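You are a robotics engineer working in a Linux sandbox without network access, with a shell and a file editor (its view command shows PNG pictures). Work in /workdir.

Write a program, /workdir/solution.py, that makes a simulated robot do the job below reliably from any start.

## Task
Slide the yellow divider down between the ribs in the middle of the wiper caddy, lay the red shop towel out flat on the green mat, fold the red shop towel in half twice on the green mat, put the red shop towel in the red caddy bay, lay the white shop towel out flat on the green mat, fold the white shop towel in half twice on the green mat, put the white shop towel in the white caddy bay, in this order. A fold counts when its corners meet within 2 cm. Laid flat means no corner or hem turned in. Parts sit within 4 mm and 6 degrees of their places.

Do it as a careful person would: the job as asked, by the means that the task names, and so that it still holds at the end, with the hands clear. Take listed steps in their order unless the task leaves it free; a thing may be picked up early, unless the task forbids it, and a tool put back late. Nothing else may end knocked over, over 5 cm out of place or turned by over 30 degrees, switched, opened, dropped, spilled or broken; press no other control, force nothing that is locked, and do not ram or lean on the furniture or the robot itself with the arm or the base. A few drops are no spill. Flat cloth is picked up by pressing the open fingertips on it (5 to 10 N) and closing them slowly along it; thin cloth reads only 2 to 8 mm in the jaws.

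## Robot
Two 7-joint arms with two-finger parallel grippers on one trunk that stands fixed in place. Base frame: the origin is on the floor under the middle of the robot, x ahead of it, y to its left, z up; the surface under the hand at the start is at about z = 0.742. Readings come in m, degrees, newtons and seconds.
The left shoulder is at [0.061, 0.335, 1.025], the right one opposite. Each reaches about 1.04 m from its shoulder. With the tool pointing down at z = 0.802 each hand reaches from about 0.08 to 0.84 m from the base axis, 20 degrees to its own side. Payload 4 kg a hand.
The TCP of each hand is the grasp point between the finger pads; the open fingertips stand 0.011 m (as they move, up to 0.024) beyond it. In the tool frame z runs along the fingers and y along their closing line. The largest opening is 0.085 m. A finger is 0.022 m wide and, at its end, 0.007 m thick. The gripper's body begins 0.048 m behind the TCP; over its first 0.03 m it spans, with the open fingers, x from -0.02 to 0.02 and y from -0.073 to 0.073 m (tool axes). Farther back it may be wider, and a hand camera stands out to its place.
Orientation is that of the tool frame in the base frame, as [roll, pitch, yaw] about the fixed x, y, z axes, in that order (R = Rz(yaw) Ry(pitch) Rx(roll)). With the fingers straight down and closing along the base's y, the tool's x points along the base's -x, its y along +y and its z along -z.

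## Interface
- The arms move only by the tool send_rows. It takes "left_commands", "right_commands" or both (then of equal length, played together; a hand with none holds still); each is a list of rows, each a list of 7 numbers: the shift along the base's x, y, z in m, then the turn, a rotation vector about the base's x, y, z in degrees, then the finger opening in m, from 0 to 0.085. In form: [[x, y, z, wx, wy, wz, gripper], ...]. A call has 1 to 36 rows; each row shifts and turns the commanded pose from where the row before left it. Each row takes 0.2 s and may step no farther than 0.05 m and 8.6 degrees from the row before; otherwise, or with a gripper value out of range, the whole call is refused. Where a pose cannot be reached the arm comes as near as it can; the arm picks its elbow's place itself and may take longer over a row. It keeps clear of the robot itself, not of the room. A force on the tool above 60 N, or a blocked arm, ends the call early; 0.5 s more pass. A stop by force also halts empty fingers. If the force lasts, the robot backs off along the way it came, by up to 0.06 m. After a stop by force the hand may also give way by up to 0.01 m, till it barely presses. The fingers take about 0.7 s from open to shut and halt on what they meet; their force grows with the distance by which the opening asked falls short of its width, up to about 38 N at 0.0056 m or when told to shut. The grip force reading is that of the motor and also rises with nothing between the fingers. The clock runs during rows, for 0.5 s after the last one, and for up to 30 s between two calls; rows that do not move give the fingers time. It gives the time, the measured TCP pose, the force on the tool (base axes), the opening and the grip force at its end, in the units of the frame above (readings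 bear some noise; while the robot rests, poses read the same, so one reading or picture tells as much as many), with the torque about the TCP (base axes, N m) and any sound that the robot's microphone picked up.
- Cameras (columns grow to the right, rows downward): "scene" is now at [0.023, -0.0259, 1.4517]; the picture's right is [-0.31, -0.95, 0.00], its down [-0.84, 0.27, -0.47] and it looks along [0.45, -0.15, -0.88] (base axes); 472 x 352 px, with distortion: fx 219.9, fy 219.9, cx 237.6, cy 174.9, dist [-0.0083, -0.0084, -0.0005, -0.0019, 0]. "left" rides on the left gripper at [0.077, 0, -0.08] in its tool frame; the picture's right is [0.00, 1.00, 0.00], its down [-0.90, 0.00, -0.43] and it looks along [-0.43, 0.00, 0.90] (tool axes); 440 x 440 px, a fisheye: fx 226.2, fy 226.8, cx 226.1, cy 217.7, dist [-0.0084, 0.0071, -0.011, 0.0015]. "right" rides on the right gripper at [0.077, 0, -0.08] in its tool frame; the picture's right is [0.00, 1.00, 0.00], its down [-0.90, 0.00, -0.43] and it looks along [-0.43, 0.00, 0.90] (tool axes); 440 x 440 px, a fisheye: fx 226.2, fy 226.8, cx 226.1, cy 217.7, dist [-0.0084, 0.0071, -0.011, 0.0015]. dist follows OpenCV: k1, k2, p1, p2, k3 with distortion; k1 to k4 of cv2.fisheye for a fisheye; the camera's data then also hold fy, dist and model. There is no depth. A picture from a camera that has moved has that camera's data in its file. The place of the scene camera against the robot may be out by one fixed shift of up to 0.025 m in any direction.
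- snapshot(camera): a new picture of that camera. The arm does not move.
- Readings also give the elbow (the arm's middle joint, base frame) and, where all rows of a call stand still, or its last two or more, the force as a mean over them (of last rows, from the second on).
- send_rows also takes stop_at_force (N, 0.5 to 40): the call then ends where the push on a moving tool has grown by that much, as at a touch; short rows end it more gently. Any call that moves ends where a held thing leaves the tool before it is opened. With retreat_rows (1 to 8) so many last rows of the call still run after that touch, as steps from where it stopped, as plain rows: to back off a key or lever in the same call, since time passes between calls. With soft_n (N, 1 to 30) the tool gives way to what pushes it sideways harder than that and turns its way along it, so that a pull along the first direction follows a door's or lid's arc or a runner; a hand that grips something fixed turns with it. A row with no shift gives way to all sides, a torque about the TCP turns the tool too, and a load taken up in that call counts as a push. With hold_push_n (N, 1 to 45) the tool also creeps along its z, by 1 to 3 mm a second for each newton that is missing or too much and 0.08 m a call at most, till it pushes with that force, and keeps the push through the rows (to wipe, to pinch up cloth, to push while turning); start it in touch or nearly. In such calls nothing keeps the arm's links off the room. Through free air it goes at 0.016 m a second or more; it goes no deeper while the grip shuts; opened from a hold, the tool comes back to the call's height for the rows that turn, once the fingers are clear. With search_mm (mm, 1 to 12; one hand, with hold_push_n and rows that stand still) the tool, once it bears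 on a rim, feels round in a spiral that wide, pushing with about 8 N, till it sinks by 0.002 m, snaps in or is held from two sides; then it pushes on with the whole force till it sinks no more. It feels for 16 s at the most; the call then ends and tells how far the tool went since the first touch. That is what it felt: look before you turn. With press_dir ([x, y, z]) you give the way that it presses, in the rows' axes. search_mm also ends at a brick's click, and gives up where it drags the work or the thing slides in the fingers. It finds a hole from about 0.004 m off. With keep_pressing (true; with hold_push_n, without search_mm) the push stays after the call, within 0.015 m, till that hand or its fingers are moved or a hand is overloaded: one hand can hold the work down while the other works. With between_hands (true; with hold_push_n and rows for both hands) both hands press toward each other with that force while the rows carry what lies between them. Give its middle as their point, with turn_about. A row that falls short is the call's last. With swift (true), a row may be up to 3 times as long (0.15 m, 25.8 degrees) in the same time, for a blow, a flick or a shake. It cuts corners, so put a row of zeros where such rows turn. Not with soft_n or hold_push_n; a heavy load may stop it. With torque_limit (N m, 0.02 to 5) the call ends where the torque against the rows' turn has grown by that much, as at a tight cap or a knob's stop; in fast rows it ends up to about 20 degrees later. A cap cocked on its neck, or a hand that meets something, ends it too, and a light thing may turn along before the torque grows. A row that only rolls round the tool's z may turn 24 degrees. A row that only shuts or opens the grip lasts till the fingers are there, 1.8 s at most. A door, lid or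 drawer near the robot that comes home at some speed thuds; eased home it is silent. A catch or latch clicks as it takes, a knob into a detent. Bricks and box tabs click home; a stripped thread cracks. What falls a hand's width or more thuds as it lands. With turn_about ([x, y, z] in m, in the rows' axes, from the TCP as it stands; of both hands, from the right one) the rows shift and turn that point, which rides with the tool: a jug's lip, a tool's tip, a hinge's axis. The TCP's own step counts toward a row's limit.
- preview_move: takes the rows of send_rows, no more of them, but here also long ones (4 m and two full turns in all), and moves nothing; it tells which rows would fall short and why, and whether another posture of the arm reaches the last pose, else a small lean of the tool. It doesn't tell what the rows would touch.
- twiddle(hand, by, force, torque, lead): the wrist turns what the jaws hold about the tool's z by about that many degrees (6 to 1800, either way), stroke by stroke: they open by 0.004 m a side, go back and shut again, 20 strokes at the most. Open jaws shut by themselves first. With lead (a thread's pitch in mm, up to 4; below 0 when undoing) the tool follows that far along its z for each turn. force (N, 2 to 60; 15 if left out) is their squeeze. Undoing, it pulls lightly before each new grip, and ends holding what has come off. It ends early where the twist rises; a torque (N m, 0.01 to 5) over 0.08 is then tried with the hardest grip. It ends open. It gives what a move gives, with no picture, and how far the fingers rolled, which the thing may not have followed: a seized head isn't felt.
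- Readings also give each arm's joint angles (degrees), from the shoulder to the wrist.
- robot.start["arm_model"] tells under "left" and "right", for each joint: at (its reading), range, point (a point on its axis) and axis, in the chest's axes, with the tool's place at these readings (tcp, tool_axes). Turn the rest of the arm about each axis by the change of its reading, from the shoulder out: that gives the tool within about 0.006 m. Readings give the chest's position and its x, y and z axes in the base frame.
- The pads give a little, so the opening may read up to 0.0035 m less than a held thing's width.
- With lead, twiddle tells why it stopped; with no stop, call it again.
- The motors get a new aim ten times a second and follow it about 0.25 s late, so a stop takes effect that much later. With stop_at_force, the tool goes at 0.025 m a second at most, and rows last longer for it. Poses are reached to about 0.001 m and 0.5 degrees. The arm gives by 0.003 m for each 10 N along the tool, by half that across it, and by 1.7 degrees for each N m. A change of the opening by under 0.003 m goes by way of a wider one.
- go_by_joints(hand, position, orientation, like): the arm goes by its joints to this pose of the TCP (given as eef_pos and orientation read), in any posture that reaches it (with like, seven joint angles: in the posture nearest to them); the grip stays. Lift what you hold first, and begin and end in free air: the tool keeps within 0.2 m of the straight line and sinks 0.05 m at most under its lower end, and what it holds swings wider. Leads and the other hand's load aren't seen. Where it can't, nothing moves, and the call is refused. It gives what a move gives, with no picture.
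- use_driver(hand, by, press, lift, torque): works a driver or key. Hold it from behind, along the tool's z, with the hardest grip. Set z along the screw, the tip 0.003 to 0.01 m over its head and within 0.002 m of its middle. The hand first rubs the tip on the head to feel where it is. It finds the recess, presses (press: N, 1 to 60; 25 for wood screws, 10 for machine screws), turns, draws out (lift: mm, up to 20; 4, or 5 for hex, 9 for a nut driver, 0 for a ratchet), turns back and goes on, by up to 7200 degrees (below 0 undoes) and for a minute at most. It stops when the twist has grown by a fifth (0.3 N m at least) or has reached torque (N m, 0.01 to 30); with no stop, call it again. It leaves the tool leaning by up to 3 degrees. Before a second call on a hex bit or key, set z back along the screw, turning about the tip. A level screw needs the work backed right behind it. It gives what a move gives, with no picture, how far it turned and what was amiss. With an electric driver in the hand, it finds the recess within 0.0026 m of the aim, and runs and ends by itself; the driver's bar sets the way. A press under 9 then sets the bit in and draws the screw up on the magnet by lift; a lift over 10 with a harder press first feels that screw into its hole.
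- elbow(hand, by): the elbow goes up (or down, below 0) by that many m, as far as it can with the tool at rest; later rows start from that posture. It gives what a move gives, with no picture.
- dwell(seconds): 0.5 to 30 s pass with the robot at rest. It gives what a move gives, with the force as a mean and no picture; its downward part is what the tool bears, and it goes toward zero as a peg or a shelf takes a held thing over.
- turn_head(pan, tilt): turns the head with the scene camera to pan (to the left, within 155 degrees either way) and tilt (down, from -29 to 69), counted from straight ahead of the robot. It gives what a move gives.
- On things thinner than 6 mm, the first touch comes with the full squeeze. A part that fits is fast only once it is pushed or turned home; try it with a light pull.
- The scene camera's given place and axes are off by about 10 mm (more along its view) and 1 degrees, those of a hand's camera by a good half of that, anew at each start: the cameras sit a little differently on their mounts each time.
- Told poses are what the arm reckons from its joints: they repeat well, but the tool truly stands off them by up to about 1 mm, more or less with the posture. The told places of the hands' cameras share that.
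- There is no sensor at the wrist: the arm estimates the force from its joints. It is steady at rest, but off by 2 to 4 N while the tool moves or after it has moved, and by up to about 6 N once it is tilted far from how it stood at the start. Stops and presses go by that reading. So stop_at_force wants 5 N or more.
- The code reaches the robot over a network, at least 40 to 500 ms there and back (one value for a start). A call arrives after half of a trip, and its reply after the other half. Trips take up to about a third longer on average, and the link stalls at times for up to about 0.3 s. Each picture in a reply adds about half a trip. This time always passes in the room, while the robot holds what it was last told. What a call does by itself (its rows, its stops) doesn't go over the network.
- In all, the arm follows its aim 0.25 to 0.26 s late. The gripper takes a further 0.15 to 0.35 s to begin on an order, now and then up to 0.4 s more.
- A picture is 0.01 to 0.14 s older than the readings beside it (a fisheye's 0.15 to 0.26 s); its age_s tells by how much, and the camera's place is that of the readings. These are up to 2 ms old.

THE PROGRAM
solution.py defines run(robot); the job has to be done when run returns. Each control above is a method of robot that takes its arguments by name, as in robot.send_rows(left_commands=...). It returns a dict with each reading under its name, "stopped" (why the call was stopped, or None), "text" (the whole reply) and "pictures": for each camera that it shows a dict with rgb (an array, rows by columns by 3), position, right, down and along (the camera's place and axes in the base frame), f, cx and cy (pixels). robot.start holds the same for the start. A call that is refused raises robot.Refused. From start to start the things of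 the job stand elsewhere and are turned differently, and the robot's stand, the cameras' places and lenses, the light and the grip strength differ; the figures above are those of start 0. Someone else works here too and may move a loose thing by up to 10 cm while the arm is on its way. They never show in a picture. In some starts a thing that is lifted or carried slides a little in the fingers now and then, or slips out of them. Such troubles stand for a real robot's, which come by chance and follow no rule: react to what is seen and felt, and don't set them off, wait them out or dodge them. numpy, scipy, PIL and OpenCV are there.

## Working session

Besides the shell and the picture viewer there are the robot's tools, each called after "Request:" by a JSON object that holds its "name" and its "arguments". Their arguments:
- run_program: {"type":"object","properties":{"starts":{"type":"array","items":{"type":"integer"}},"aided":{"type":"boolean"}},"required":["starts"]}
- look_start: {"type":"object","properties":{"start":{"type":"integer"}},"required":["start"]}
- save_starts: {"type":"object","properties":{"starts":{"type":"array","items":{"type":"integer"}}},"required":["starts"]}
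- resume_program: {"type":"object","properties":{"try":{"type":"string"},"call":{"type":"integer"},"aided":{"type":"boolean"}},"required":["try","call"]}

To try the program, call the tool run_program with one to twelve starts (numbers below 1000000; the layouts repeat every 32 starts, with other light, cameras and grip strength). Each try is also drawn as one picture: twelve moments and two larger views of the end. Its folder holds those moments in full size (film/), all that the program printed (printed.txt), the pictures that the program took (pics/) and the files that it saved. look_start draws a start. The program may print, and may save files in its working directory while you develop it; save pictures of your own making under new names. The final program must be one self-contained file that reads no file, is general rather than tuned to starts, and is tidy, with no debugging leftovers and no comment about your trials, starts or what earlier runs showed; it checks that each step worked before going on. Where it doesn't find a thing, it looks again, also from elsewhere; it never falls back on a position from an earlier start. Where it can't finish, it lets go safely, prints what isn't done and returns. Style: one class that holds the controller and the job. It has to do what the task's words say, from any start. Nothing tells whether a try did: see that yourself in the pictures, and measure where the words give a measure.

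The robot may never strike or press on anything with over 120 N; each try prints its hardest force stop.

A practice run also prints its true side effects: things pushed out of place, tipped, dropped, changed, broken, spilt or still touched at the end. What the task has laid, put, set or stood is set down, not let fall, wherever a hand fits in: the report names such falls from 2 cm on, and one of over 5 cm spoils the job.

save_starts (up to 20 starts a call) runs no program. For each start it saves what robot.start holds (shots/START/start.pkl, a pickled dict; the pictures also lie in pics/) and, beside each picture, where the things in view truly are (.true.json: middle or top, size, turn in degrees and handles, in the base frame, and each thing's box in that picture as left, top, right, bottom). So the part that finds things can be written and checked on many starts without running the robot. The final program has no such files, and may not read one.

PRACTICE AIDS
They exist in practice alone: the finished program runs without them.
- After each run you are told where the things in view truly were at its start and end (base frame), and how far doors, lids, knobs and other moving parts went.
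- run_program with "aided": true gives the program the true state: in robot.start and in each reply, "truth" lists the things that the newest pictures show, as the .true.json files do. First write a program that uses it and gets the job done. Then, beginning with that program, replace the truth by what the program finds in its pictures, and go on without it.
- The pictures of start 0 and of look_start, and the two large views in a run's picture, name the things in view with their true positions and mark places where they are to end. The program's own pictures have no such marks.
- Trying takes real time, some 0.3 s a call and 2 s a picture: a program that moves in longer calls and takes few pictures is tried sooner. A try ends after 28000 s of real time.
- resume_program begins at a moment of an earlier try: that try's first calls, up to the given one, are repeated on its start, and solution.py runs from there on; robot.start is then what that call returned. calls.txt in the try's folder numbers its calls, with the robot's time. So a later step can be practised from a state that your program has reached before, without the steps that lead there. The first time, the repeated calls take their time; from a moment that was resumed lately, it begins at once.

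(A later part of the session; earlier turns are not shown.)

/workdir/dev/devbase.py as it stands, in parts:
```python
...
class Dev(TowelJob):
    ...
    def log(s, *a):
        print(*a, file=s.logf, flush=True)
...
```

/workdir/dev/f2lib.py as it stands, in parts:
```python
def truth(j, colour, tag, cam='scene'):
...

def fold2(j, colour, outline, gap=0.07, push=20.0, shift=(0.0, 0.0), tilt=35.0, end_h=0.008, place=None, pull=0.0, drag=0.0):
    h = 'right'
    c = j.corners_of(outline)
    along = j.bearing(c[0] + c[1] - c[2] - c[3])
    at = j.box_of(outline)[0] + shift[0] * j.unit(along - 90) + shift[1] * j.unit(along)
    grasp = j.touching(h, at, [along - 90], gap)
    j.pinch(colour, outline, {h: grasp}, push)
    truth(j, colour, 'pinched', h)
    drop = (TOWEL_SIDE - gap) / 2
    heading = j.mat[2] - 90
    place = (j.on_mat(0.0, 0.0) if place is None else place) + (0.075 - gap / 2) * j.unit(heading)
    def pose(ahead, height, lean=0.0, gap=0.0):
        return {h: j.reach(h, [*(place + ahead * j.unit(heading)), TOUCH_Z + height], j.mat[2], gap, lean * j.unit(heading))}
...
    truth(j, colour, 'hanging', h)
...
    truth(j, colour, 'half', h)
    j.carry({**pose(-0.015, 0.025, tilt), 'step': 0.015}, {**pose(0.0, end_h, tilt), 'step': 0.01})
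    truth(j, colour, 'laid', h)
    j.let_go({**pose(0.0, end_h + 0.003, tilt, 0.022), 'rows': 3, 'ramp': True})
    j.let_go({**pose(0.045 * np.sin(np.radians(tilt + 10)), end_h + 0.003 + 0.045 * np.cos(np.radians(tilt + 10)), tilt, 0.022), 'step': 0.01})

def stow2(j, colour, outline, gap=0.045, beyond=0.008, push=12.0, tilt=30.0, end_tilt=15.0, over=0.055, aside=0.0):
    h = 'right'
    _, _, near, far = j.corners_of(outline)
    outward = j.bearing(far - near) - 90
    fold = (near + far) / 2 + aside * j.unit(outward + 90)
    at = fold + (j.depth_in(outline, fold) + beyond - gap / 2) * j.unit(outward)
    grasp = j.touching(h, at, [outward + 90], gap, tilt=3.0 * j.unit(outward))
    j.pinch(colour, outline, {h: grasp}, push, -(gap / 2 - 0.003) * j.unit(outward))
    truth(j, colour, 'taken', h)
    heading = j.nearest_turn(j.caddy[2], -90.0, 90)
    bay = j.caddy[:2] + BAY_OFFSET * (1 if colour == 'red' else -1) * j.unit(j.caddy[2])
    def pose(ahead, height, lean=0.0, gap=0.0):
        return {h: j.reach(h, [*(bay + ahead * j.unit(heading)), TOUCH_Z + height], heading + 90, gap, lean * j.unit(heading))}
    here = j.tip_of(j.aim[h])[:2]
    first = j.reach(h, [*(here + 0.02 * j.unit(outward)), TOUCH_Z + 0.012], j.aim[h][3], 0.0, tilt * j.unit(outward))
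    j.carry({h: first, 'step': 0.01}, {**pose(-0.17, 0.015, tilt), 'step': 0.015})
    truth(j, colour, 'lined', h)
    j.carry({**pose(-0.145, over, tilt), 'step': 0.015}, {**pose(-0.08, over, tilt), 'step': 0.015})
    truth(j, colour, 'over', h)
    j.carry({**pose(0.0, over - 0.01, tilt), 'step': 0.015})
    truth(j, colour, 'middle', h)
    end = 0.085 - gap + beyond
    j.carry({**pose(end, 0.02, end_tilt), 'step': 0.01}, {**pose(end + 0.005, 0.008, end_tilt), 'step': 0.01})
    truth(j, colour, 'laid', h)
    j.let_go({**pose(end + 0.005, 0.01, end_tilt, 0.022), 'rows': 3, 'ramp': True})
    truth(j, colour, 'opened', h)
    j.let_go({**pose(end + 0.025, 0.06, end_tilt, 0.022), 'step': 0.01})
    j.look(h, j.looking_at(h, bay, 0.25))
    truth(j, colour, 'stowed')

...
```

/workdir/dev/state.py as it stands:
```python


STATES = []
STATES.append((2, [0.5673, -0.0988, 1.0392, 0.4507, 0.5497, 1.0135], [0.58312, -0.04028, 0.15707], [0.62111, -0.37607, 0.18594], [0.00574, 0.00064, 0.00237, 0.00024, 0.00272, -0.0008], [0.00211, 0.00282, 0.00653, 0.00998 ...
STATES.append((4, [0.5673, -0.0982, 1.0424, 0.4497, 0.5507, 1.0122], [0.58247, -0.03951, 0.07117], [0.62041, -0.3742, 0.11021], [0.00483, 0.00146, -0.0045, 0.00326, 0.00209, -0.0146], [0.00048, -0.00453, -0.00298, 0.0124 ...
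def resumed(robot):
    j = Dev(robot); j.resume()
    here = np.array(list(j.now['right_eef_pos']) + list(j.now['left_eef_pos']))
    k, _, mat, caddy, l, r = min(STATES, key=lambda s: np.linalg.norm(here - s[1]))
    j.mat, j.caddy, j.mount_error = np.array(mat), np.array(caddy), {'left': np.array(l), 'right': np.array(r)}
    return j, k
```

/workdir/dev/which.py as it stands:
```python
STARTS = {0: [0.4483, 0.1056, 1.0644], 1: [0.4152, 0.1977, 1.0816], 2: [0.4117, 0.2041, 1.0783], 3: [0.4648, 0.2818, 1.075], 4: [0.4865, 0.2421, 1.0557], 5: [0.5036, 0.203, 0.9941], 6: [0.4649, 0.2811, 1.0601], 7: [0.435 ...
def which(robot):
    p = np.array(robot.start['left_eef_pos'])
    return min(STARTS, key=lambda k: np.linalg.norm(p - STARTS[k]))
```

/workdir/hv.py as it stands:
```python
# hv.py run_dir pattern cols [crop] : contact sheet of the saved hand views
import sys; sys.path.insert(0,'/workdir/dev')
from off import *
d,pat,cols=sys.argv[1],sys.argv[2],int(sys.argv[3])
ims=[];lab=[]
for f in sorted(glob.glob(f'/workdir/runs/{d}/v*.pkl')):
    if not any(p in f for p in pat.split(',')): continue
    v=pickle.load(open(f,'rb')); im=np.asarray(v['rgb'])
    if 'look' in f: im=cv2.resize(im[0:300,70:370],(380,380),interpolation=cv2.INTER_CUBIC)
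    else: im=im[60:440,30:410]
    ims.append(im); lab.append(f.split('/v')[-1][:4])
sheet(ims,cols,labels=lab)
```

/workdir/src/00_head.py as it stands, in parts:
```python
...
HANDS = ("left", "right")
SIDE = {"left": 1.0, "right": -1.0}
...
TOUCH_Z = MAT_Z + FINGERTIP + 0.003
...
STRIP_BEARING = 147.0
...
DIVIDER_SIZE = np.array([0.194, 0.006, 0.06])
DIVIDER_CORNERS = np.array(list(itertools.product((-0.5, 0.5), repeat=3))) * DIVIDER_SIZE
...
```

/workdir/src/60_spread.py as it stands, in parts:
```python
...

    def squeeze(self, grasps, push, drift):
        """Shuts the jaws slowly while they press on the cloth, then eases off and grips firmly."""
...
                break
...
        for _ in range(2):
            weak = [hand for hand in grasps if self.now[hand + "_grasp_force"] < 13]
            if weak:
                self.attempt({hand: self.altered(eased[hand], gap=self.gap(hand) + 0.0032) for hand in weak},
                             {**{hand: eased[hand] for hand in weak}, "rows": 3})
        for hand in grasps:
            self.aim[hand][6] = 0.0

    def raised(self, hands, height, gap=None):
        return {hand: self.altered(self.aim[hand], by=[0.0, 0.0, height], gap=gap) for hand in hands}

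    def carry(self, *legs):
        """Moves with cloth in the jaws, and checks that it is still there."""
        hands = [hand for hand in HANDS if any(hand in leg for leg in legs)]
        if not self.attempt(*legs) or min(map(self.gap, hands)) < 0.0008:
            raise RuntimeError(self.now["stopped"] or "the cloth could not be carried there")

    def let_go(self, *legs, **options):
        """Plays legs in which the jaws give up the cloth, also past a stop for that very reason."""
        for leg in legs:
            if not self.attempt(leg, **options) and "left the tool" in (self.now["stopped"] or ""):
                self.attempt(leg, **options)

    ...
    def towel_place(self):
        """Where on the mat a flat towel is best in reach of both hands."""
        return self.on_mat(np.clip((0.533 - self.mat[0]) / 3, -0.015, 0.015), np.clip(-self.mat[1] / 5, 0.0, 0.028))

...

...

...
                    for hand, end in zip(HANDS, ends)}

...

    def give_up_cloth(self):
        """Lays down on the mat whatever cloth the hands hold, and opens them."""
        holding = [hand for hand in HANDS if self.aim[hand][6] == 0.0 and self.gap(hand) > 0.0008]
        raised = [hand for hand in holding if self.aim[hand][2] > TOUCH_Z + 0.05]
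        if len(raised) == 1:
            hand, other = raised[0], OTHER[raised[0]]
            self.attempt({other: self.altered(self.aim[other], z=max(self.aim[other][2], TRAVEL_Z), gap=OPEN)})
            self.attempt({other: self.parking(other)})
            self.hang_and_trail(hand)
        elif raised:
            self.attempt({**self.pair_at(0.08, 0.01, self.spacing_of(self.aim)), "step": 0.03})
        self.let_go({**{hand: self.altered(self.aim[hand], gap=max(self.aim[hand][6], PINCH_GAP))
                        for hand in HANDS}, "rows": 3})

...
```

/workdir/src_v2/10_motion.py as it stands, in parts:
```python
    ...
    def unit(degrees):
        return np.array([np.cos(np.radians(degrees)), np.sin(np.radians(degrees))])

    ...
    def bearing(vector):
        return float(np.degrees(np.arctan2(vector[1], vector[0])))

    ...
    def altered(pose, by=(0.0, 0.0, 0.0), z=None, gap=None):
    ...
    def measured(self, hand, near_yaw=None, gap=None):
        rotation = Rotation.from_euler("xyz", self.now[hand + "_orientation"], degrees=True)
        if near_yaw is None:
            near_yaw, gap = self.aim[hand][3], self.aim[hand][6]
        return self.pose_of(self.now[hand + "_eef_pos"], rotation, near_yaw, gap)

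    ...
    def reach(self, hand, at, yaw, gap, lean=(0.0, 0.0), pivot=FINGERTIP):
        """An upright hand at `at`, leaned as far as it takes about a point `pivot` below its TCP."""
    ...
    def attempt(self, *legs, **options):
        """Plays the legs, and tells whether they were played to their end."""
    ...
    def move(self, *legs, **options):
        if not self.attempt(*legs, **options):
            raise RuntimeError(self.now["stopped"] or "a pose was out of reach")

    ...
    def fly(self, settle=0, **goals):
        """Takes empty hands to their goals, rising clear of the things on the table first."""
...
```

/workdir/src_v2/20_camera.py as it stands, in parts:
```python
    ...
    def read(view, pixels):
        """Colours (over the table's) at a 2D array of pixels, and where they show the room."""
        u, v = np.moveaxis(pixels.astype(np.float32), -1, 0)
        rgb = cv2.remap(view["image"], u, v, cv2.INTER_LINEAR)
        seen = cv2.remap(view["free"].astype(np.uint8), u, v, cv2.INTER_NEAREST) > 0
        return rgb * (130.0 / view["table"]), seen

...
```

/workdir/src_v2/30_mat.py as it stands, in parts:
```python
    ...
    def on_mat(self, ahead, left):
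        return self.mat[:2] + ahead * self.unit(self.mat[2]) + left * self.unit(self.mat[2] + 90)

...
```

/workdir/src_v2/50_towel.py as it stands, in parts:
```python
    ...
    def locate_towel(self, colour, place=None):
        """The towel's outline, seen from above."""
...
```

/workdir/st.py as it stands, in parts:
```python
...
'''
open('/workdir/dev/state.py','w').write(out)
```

```bash
cd /workdir; cut -c1-330 runs/030_start2/log.txt | grep -v "shoot\|TRUTH" | sed 's/ j7=/ j/g' | cut -c1-290; python3 hv.py 030_start2 look,_phase 4
```

```text
[1] t=241.4 fly<look | l3 [0.4498, 0.5501, 1.0117] F=[0.3, -0.3, -1.8] gap=85.1 g=0.1 j115 | r3 [0.5684, -0.0979, 1.0419] F=[-0.7, -0.7, -3.0] gap=84.8 g=0.0 j58
   GEO start sides [294. 289. 294. 294.] diag [418. 411.] mid [572. -40. 744.] z [1. 3. 1. 2.] top 0.749 open 0.99
[3] t=245.4 fly<smooth | l16 [0.4607, 0.0627, 0.793] F=[-1.7, -0.1, -1.1] gap=0.0 g=26.6 j42 | r16 [0.6832, -0.1424, 0.7943] F=[2.0, -2.1, -1.6] gap=0.0 g=33.9 j65
[4] t=247.2 smooth<run | l6 [0.4605, 0.0628, 0.7678] F=[-1.1, 0.7, 2.3] gap=0.0 g=26.2 j41 | r6 [0.683, -0.1419, 0.7672] F=[-1.4, -1.8, 5.1] gap=0.0 g=33.5 j64
[5] t=250.1 smooth<run | l12 [0.4084, 0.1098, 0.7679] F=[3.7, -2.7, 6.5] gap=0.0 g=25.9 j40
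[6] t=251.1 smooth<run | l2 [0.404, 0.1143, 0.7834] F=[-0.8, -0.6, -2.3] gap=0.0 g=26.1 j41
[7] t=252.9 smooth<run | l6 [0.4605, 0.0611, 0.7678] F=[-4.2, 3.3, 12.0] gap=0.0 g=26.0 j41 | r6 [0.6824, -0.1419, 0.7674] F=[-1.6, 0.2, -2.1] gap=0.0 g=33.9 j65
[8] t=255.8 smooth<run | r12 [0.7363, -0.1855, 0.7672] F=[-9.5, 6.8, 6.1] gap=0.0 g=33.9 j72
[9] t=256.8 smooth<run | r2 [0.7386, -0.1938, 0.7805] F=[-1.8, 0.7, -2.3] gap=0.0 g=34.4 j73
[10] t=261.0 fly<look | l18 [0.4502, 0.5493, 1.012] F=[0.2, -0.5, -2.1] gap=85.1 g=0.1 j114 | r18 [0.568, -0.0973, 1.0423] F=[-0.5, -0.1, -1.2] gap=85.1 g=0.1 j58
   GEO long sides [298. 256. 264. 295.] diag [434. 347.] mid [583. -43. 743.] z [1. 1. 1. 2.] top 0.759 open 0.81
[12] t=265.2 fly<smooth | l17 [0.6654, 0.0378, 0.794] F=[0.4, -0.3, -1.0] gap=0.0 g=33.6 j58 | r17 [0.5165, -0.1365, 0.7946] F=[-2.5, -0.5, -1.5] gap=0.0 g=33.8 j53
[13] t=266.9 smooth<run | l6 [0.6658, 0.0383, 0.7683] F=[-0.2, 1.1, -0.3] gap=0.0 g=33.5 j58 | r6 [0.5167, -0.1357, 0.7671] F=[-2.9, -0.7, 7.9] gap=0.0 g=33.1 j52
[14] t=271.7 smooth<run | l21 [0.7581, 0.1431, 0.7683] F=[-7.2, -7.5, 7.8] gap=0.0 g=33.7 j72
[15] t=272.7 smooth<run | l2 [0.76, 0.1523, 0.7815] F=[-0.7, -1.2, -0.7] gap=0.0 g=33.2 j72
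[16] t=274.8 smooth<run | l8 [0.6668, 0.038, 0.7681] F=[-2.1, 1.4, 5.8] gap=0.0 g=34.1 j58 | r8 [0.5165, -0.1361, 0.7682] F=[-1.0, -1.4, -2.0] gap=0.0 g=33.0 j52
[17] t=279.6 smooth<run | r21 [0.4255, -0.2445, 0.7659] F=[3.6, 6.0, 5.7] gap=0.0 g=33.6 j56
[18] t=280.6 smooth<run | r2 [0.4211, -0.2482, 0.7807] F=[0.1, 0.4, -3.0] gap=0.0 g=32.8 j57
[19] t=284.9 fly<look | l19 [0.4509, 0.5496, 1.0129] F=[0.7, 0.7, -2.6] gap=85.1 g=0.1 j114 | r19 [0.5686, -0.0983, 1.0413] F=[-2.9, -1.4, -6.0] gap=85.1 g=0.0 j57
[21] t=286.8 fly<look | l5 [0.4511, 0.5493, 1.0129] F=[0.7, 1.3, -3.2] gap=85.1 g=0.0 j114 | r5 [0.6385, -0.0487, 1.042] F=[-0.1, -0.1, -3.3] gap=85.1 g=0.1 j59
   GEO short sides [275. 260. 294. 289.] diag [382. 408.] mid [637.  17. 744.] z [ 1.  2. -1.  6.] top 0.761 open 0.85
[23] t=290.5 fly<pinch | l15 [0.6358, 0.1368, 0.8258] F=[1.0, 1.0, -1.5] gap=45.2 g=0.0 j61 | r15 [0.6452, -0.1103, 0.8257] F=[0.0, 0.8, -2.1] gap=45.2 g=0.0 j61
[25] t=292.4 pinch<lift_by_line | l6 [0.6355, 0.1368, 0.7666] F=[-1.2, 0.2, -1.9] gap=45.2 g=0.0 j60 | r6 [0.6457, -0.1096, 0.7656] F=[0.5, -1.0, -3.0] gap=45.2 g=0.0 j60
[26] t=300.2 squeeze<pinch | l20 [0.6377, 0.1359, 0.7685] F=[0.8, -0.4, 7.9] gap=2.0 g=42.1 j60 | r20 [0.6483, -0.1082, 0.7676] F=[0.6, 1.9, 7.5] gap=2.0 g=42.0 j60
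[27] t=301.5 carry<lift_by_line | l4 [0.6355, 0.137, 0.8405] F=[0.8, 0.0, -2.5] gap=2.0 g=41.3 j61 | r4 [0.6455, -0.1101, 0.8394] F=[0.0, 1.2, -2.5] gap=2.0 g=42.2 j61
[28] t=304.3 carry<lay_folded | l11 [0.5166, 0.0894, 0.9262] F=[-1.8, 0.6, -1.2] gap=2.0 g=41.9 j4 | r11 [0.7269, -0.0485, 0.9243] F=[0.2, -0.3, -3.7] gap=2.0 g=41.9 j118
   PHASE hanging red d [ 12.  55. 287. 296. 297. 307.] rel [-128   83   26] [108 -96  10] [140 -65  44] [-120   77   31] top 0.914 open 0.13
[30] t=308.4 carry<lay_folded | l17 [0.4294, -0.0454, 0.7717] F=[0.0, -0.6, -3.2] gap=2.0 g=41.8 j-38 | r17 [0.6427, -0.1824, 0.7715] F=[2.1, 0.9, -2.9] gap=2.0 g=42.0 j127
   PHASE laid red d [ 10.  30. 295. 299. 302. 307.] rel [-128   85    1] [133 -67   1] [121 -94   1] [-125   76    4] top 0.762 open 0.5
[32] t=310.1 let_go<lay_folded | l3 [0.4297, -0.045, 0.7756] F=[-0.1, 0.5, -3.7] gap=20.3 g=0.1 j-38 | r3 [0.6423, -0.1824, 0.7749] F=[0.1, 0.9, -1.2] gap=20.9 g=0.0 j127
[33] t=311.7 let_go<lay_folded | l5 [0.4149, -0.0696, 0.8085] F=[-1.0, -1.0, -4.1] gap=20.3 g=0.1 j-38 | r5 [0.6273, -0.2059, 0.8076] F=[0.5, -1.2, -4.1] gap=20.9 g=0.2 j128
[34] t=316.4 fly<look | l20 [0.4498, 0.5505, 1.0131] F=[0.1, -1.0, -2.0] gap=85.1 g=0.0 j112 | r20 [0.5717, -0.1257, 1.0411] F=[-2.7, -0.9, -2.0] gap=85.1 g=0.0 j58
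   PHASE F1 red d [  9.  29. 295. 299. 302. 306.] rel [-128   84    1] [133 -68   1] [121 -94   1] [-125   76    3] top 0.756 open 0.51
[36] t=323.0 fly<pinch | l29 [0.6036, 0.009, 0.8246] F=[0.1, 0.9, -1.2] gap=60.5 g=0.0 j-86 | r29 [0.5486, -0.0898, 0.8238] F=[-1.3, 1.1, -2.4] gap=60.5 g=0.0 j-130
[38] t=324.9 pinch<lift_by_line | l6 [0.6026, 0.0103, 0.7641] F=[-1.4, 0.8, -0.6] gap=60.5 g=0.3 j-86 | r6 [0.5486, -0.0897, 0.7631] F=[0.1, -0.7, -1.8] gap=60.5 g=0.0 j-128
[39] t=327.5 squeeze<pinch | l24 [0.6066, 0.0082, 0.7663] F=[-1.7, 0.5, 0.8] gap=49.7 g=1.0 j-86 | r24 [0.5518, -0.0884, 0.7651] F=[-0.8, -1.0, 0.3] gap=47.2 g=0.4 j-128 !! stopped in row 8 (left hand): the held thing left the tool; the commanded pose is now the measured one
[40] t=333.6 squeeze<pinch | l4 [0.6076, 0.0075, 0.7692] F=[-1.6, -0.1, 4.6] gap=9.5 g=39.6 j-85 | r4 [0.5525, -0.088, 0.7676] F=[-1.5, -1.5, 4.2] gap=2.9 g=9.2 j-128
[41] t=335.8 squeeze<pinch | r4 [0.5524, -0.0879, 0.768] F=[-1.6, 0.3, -1.9] gap=2.3 g=41.9 j-128
[42] t=337.3 carry<lift_by_line | l4 [0.6062, 0.0089, 0.8456] F=[-1.5, -0.9, -1.4] gap=9.5 g=39.6 j-86 | r4 [0.5511, -0.0881, 0.8441] F=[-0.5, 0.2, -3.4] gap=2.3 g=41.9 j-130
[43] t=339.7 carry<lay_folded | l9 [0.6604, 0.0294, 0.9169] F=[-1.9, -1.1, -1.9] gap=9.5 g=40.1 j-111 | r9 [0.6619, -0.0887, 0.9174] F=[-0.8, 0.2, -5.0] gap=2.3 g=42.1 j-105
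   PHASE hanging red d [16. 39. 45. 49. 53. 56.] rel [-32 -12   1] [17 -6  5] [20 -6 21] [-5 24 30] top 0.918 open 0.09
[45] t=345.4 carry<lay_folded | l17 [0.5069, 0.0296, 0.7703] F=[0.4, -1.6, -4.8] gap=10.1 g=40.4 j-62 | r17 [0.5085, -0.0876, 0.772] F=[-0.6, 1.5, -0.3] gap=2.3 g=42.2 j-117
   PHASE laid red d [17. 20. 32. 32. 35. 51.] rel [-10  -9   1] [ 21 -10   7] [ 6 -2 10] [-18  22   1] top 0.774 open 0.26
[47] t=347.1 let_go<lay_folded | l3 [0.5075, 0.0296, 0.7732] F=[-0.2, -1.8, -3.9] gap=20.0 g=0.0 j-63 | r3 [0.5089, -0.0891, 0.7745] F=[0.0, 0.0, -2.9] gap=20.9 g=0.0 j-117
[48] t=349.2 let_go<lay_folded | l5 [0.4795, 0.0292, 0.8068] F=[0.7, -0.9, -4.8] gap=21.2 g=0.0 j-70 | r5 [0.4804, -0.089, 0.8076] F=[0.6, -1.1, -3.0] gap=20.9 g=0.0 j-116
[49] t=355.8 fly<look | l30 [0.4486, 0.5518, 1.0111] F=[-1.2, -0.2, -2.1] gap=85.1 g=0.1 j135 | r30 [0.5639, -0.0939, 1.0401] F=[-1.6, 0.0, -2.1] gap=85.1 g=0.1 j59
   PHASE F2 red d [18. 20. 32. 33. 37. 53.] rel [-10  -8   1] [ 22 -12   6] [ 7 -2 10] [-19  22   1] top 0.775 open 0.28
[51] t=359.2 fly<pinch | l13 [0.4494, 0.5504, 1.0124] F=[0.1, 1.0, -1.6] gap=85.1 g=0.1 j135 | r13 [0.5684, -0.1092, 0.8264] F=[-0.3, 0.3, -3.6] gap=45.2 g=0.1 j126
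[53] t=361.1 pinch<stow | r6 [0.5685, -0.1088, 0.766] F=[-0.4, 1.5, -1.7] gap=45.2 g=0.0 j125
[54] t=366.1 squeeze<pinch | r20 [0.5767, -0.0908, 0.7679] F=[-2.1, -5.7, 12.4] gap=8.8 g=31.1 j124
[55] t=370.0 carry<stow | r16 [0.7212, -0.2122, 0.7757] F=[0.8, -0.6, -2.4] gap=2.3 g=41.9 j170
   PHASE lined red d [14. 29. 35. 37. 54. 59.] rel [-12  -9   1] [24 -5 -1] [16 -8  9] [-28  23   1] top 0.779 open 0.26
[57] t=375.0 carry<stow | r22 [0.7211, -0.4336, 0.7787] F=[1.4, 0.1, 4.1] gap=2.3 g=41.7 j172
   PHASE laid red d [10. 17. 23. 50. 54. 70.] rel [ 24 -11   3] [10 -4  3] [ 2 -9  6] [-36  25   3] top 0.782 open 0.27
[59] t=378.1 let_go<stow | r3 [0.721, -0.4349, 0.7775] F=[0.2, -0.1, -3.5] gap=21.6 g=0.1 j173
[60] t=379.9 let_go<stow | r6 [0.7206, -0.451, 0.8276] F=[0.2, -0.5, -3.1] gap=21.6 g=0.2 j175
[61] t=383.9 fly<look | l17 [0.4494, 0.5504, 1.0123] F=[0.2, 0.7, -1.6] gap=85.1 g=0.0 j135 | r17 [0.7209, -0.4449, 0.9118] F=[-1.6, 1.2, -3.2] gap=84.8 g=0.0 j79
   PHASE stowed red d [10. 17. 23. 50. 54. 70.] rel [ 24 -12   3] [10 -4  3] [ 2 -9  6] [-36  25   3] top 0.77 open 0.3
```

View /workdir/pics/m.png

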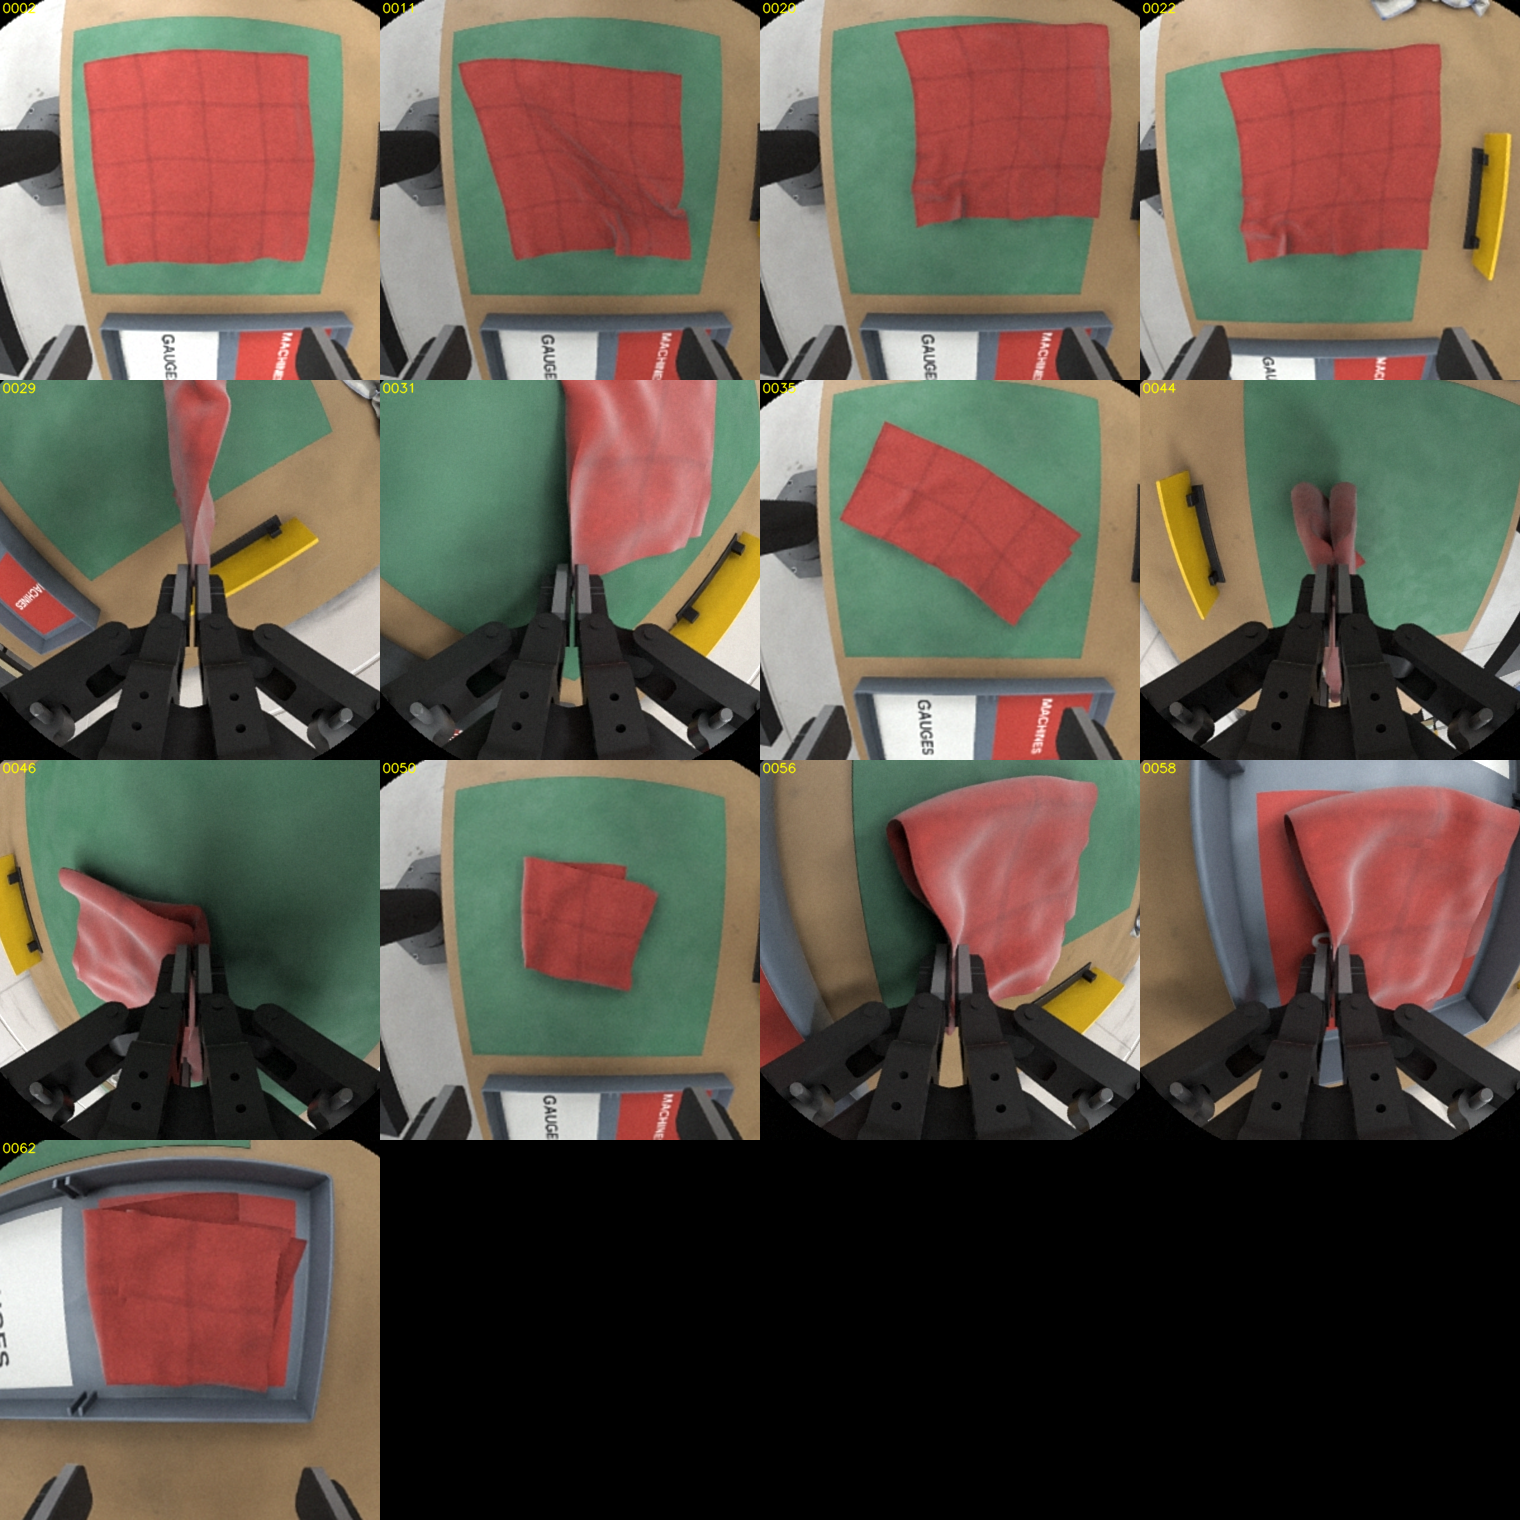

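```bash
cd /workdir; python3 - <<'E'
p='/workdir/src/60_spread.py'; s=open(p).read()
a=s.index('    def squeeze('); b=s.index('    def raised(')
s=s[:a]+'''    def squeeze(self, grasps, push, drift):
        """Shuts the jaws slowly while they press on the cloth, then eases off and grips firmly."""
        width = max(pose[6] for pose in grasps.values())
        for settle in (4, 1, 1):
            gap = max(map(self.gap, grasps))
            shift = np.asarray(drift) * gap / width
            legs = [{**self.raised(grasps, 0.0, gap), "rows": settle}]
            legs.append({**{hand: self.altered(self.aim[hand], by=shift, gap=0.0) for hand in grasps},
                         "rows": max(int(gap / SQUEEZE_STEP), 1), "ramp": True})
            if self.attempt(*legs, hold_push_n=push) or max(map(self.gap, grasps)) < 0.012:
                break
        eased = {hand: self.altered(self.aim[hand], z=self.measured(hand)[2] + 0.001, gap=0.0) for hand in grasps}
        self.let_go({**eased, "rows": 2})
        for _ in range(2):
            weak = [hand for hand in grasps if self.now[hand + "_grasp_force"] < 13]
            if weak:
                self.attempt({hand: self.altered(eased[hand], gap=self.gap(hand) + 0.0032) for hand in weak},
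                             {**{hand: eased[hand] for hand in weak}, "rows": 3})
        for hand in grasps:
            self.aim[hand][6] = 0.0

'''+s[b:]
a=s.index('    def smooth('); b=s.index('    def give_up_cloth(')
s=s[:a]+'''    def pull_apart(self, ends, length):
        """Presses a fingertip on each end of a diagonal and draws it out to this length."""
        along = self.unit(self.bearing(ends[0] - ends[1]))
        stroke = (length - np.linalg.norm(ends[0] - ends[1])) / 2

        def tips(out, height=0.0):
            return {hand: self.reach(hand, [*(end + SIDE[hand] * (out - 0.033) * along), TOUCH_Z + height], 90 * SIDE[hand], 0.0)
                    for hand, end in zip(HANDS, ends)}

        self.fly(**tips(0.0, 0.025))
        self.move({**tips(0.0), "step": 0.01})
        self.attempt({**tips(0.0), "rows": 4}, {**tips(stroke + 0.003), "step": 0.003}, {"rows": 1},
                     hold_push_n=8, press_dir=[0.0, 0.0, -1.0])
        self.move({**tips(stroke, -0.002)}, {**tips(stroke, 0.03), "step": 0.01})

'''+s[b:]
open(p,'w').write(s)
p='/workdir/src/00_head.py'; s=open(p).read()
s=s.replace('STROKE_PUSH = 6.0\n','SQUEEZE_STEP = 0.005\n')
open(p,'w').write(s)
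E
tail -12 runs/029_start2/calls.txt | cut -c1-150; python3 st.py 015:2:91 015:4:78
cat > dev/e16.py <<'E'

def run(robot):
    j, k = resumed(robot)
    colour = 'red'
    try:
        o = j.locate_towel(colour, j.towel_place())
        fold2(j, colour, o, gap=0.06, push=20.0, shift=(0.018, 0.0), place=j.on_mat(0.06, 0.02), drag=0.04)
        o = j.locate_towel(colour, j.on_mat(0.06, 0.02))
        truth(j, colour, 'folded')
    except Exception:
        j.log(traceback.format_exc())
E
python3 - <<'E'
p='/workdir/dev/f2lib.py'; s=open(p).read()
s=s.replace("place=None, pull=0.0):\n    h = 'right'","place=None, pull=0.0, drag=0.0):\n    h = 'right'")
s=s.replace("    j.let_go({**j.raised([h], 0.003), 'rows': 2})\n","")
s=s.replace("""    j.carry({**j.raised([h], drop + 0.03), 'step': 0.015}, {'rows': 2})
    truth(j, colour, 'lifted', h)
    j.carry({**pose(-drop - 0.022, drop + 0.03), 'step': 0.02}, {'rows': 3})
    truth(j, colour, 'hanging', h)
    j.carry({**pose(-drop - 0.012 - pull, drop + 0.002), 'step': 0.02}, {**pose(-drop / 2 - pull, drop / 2 + 0.01, tilt / 2), 'step': 0.015})
    truth(j, colour, 'half', h)
    j.carry({**pose(-0.015, 0.025, tilt), 'step': 0.015}, {**pose(0.0, end_h, tilt), 'step': 0.01})
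""","""    j.carry({**j.raised([h], drop + 0.03), 'step': 0.02}, {**pose(-drop - 0.022 - drag, drop + 0.03), 'step': 0.02}, {'rows': 3})
    truth(j, colour, 'hanging', h)
    j.carry({**pose(-drop - 0.012 - pull - drag, drop + 0.002), 'step': 0.02}, {**pose(-drop / 2 - pull - drag / 2, drop / 2 + 0.01, tilt / 2), 'step': 0.015})
    truth(j, colour, 'half', h)
    j.carry({**pose(-0.015, 0.025, tilt), 'step': 0.015}, {**pose(0.0, end_h, tilt), 'step': 0.01})
""")
s=s.replace("""    truth(j, colour, 'opened', h)
    j.let_go({**pose(0.045""","""    j.let_go({**pose(0.045""").replace("""    truth(j, colour, 'withdrawn', h)

def stow2""","""
def stow2""")
open(p,'w').write(s)
p='/workdir/dev/state.py'; s=open(p).read()
E
./mk.sh dev/state.py dev/f2lib.py dev/e16.py
```

```text
109 274.8 s snapshot
110 276.1 s send_rows
111 276.2 s snapshot
112 278.8 s send_rows
113 278.8 s snapshot
114 281.0 s send_rows
115 281.1 s snapshot
116 282.8 s send_rows
117 284.1 s send_rows
118 284.2 s snapshot
119 288.1 s send_rows
120 288.2 s snapshot
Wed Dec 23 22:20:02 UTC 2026
```

```bash
cd /workdir; ls; ls src dev; wc -l src/*.py; cat mk.sh; cat dev/state.py | head -50
```

```text
__pycache__
crop.py
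dev
f1.py
fv.py
hv.py
lg.sh
mk.sh
mont.py
nf.py
pics
runs
sh.py
shots
show_truth.py
sm.sh
solution.py
src
src_v1
src_v2
ss.py
st.py
start0
tv.py
va.py
dev:
cam.py
colors.py
devbase.py
e1.py
e10.py
e11.py
e12.py
e13.py
e14.py
e15.py
e16.py
e17.py
e18.py
e19.py
e2.py
e3.py
e4.py
e5.py
e6.py
e7.py
e8.py
e9.py
f2lib.py
lib0.py
off.py
phase.py
reach.py
state.py
which.py

src:
00_head.py
10_motion.py
20_camera.py
30_mat.py
40_divider.py
41_divider.py
50_towel.py
60_spread.py
70_fold.py
   76 src/00_head.py
  172 src/10_motion.py
  153 src/20_camera.py
   90 src/30_mat.py
  100 src/40_divider.py
  158 src/41_divider.py
   86 src/50_towel.py
  278 src/60_spread.py
   84 src/70_fold.py
 1197 total
#!/bin/bash
# mk.sh experiment-files...
cd /workdir; cat src/[0-8]*.py dev/devbase.py dev/which.py "$@" > solution.py; python3 -m py_compile solution.py; date


STATES = []
STATES.append((2, [0.5673, -0.0988, 1.0392, 0.4507, 0.5497, 1.0135], [0.58312, -0.04028, 0.15707], [0.62111, -0.37607, 0.18594], [0.00574, 0.00064, 0.00237, 0.00024, 0.00272, -0.0008], [0.00211, 0.00282, 0.00653, 0.00998, -0.00151, 0.00939]))
STATES.append((4, [0.5673, -0.0982, 1.0424, 0.4497, 0.5507, 1.0122], [0.58247, -0.03951, 0.07117], [0.62041, -0.3742, 0.11021], [0.00483, 0.00146, -0.0045, 0.00326, 0.00209, -0.0146], [0.00048, -0.00453, -0.00298, 0.01244, 0.00214, -0.00648]))
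def resumed(robot):
    j = Dev(robot); j.resume()
    here = np.array(list(j.now['right_eef_pos']) + list(j.now['left_eef_pos']))
    k, _, mat, caddy, l, r = min(STATES, key=lambda s: np.linalg.norm(here - s[1]))
    j.mat, j.caddy, j.mount_error = np.array(mat), np.array(caddy), {'left': np.array(l), 'right': np.array(r)}
    return j, k
```

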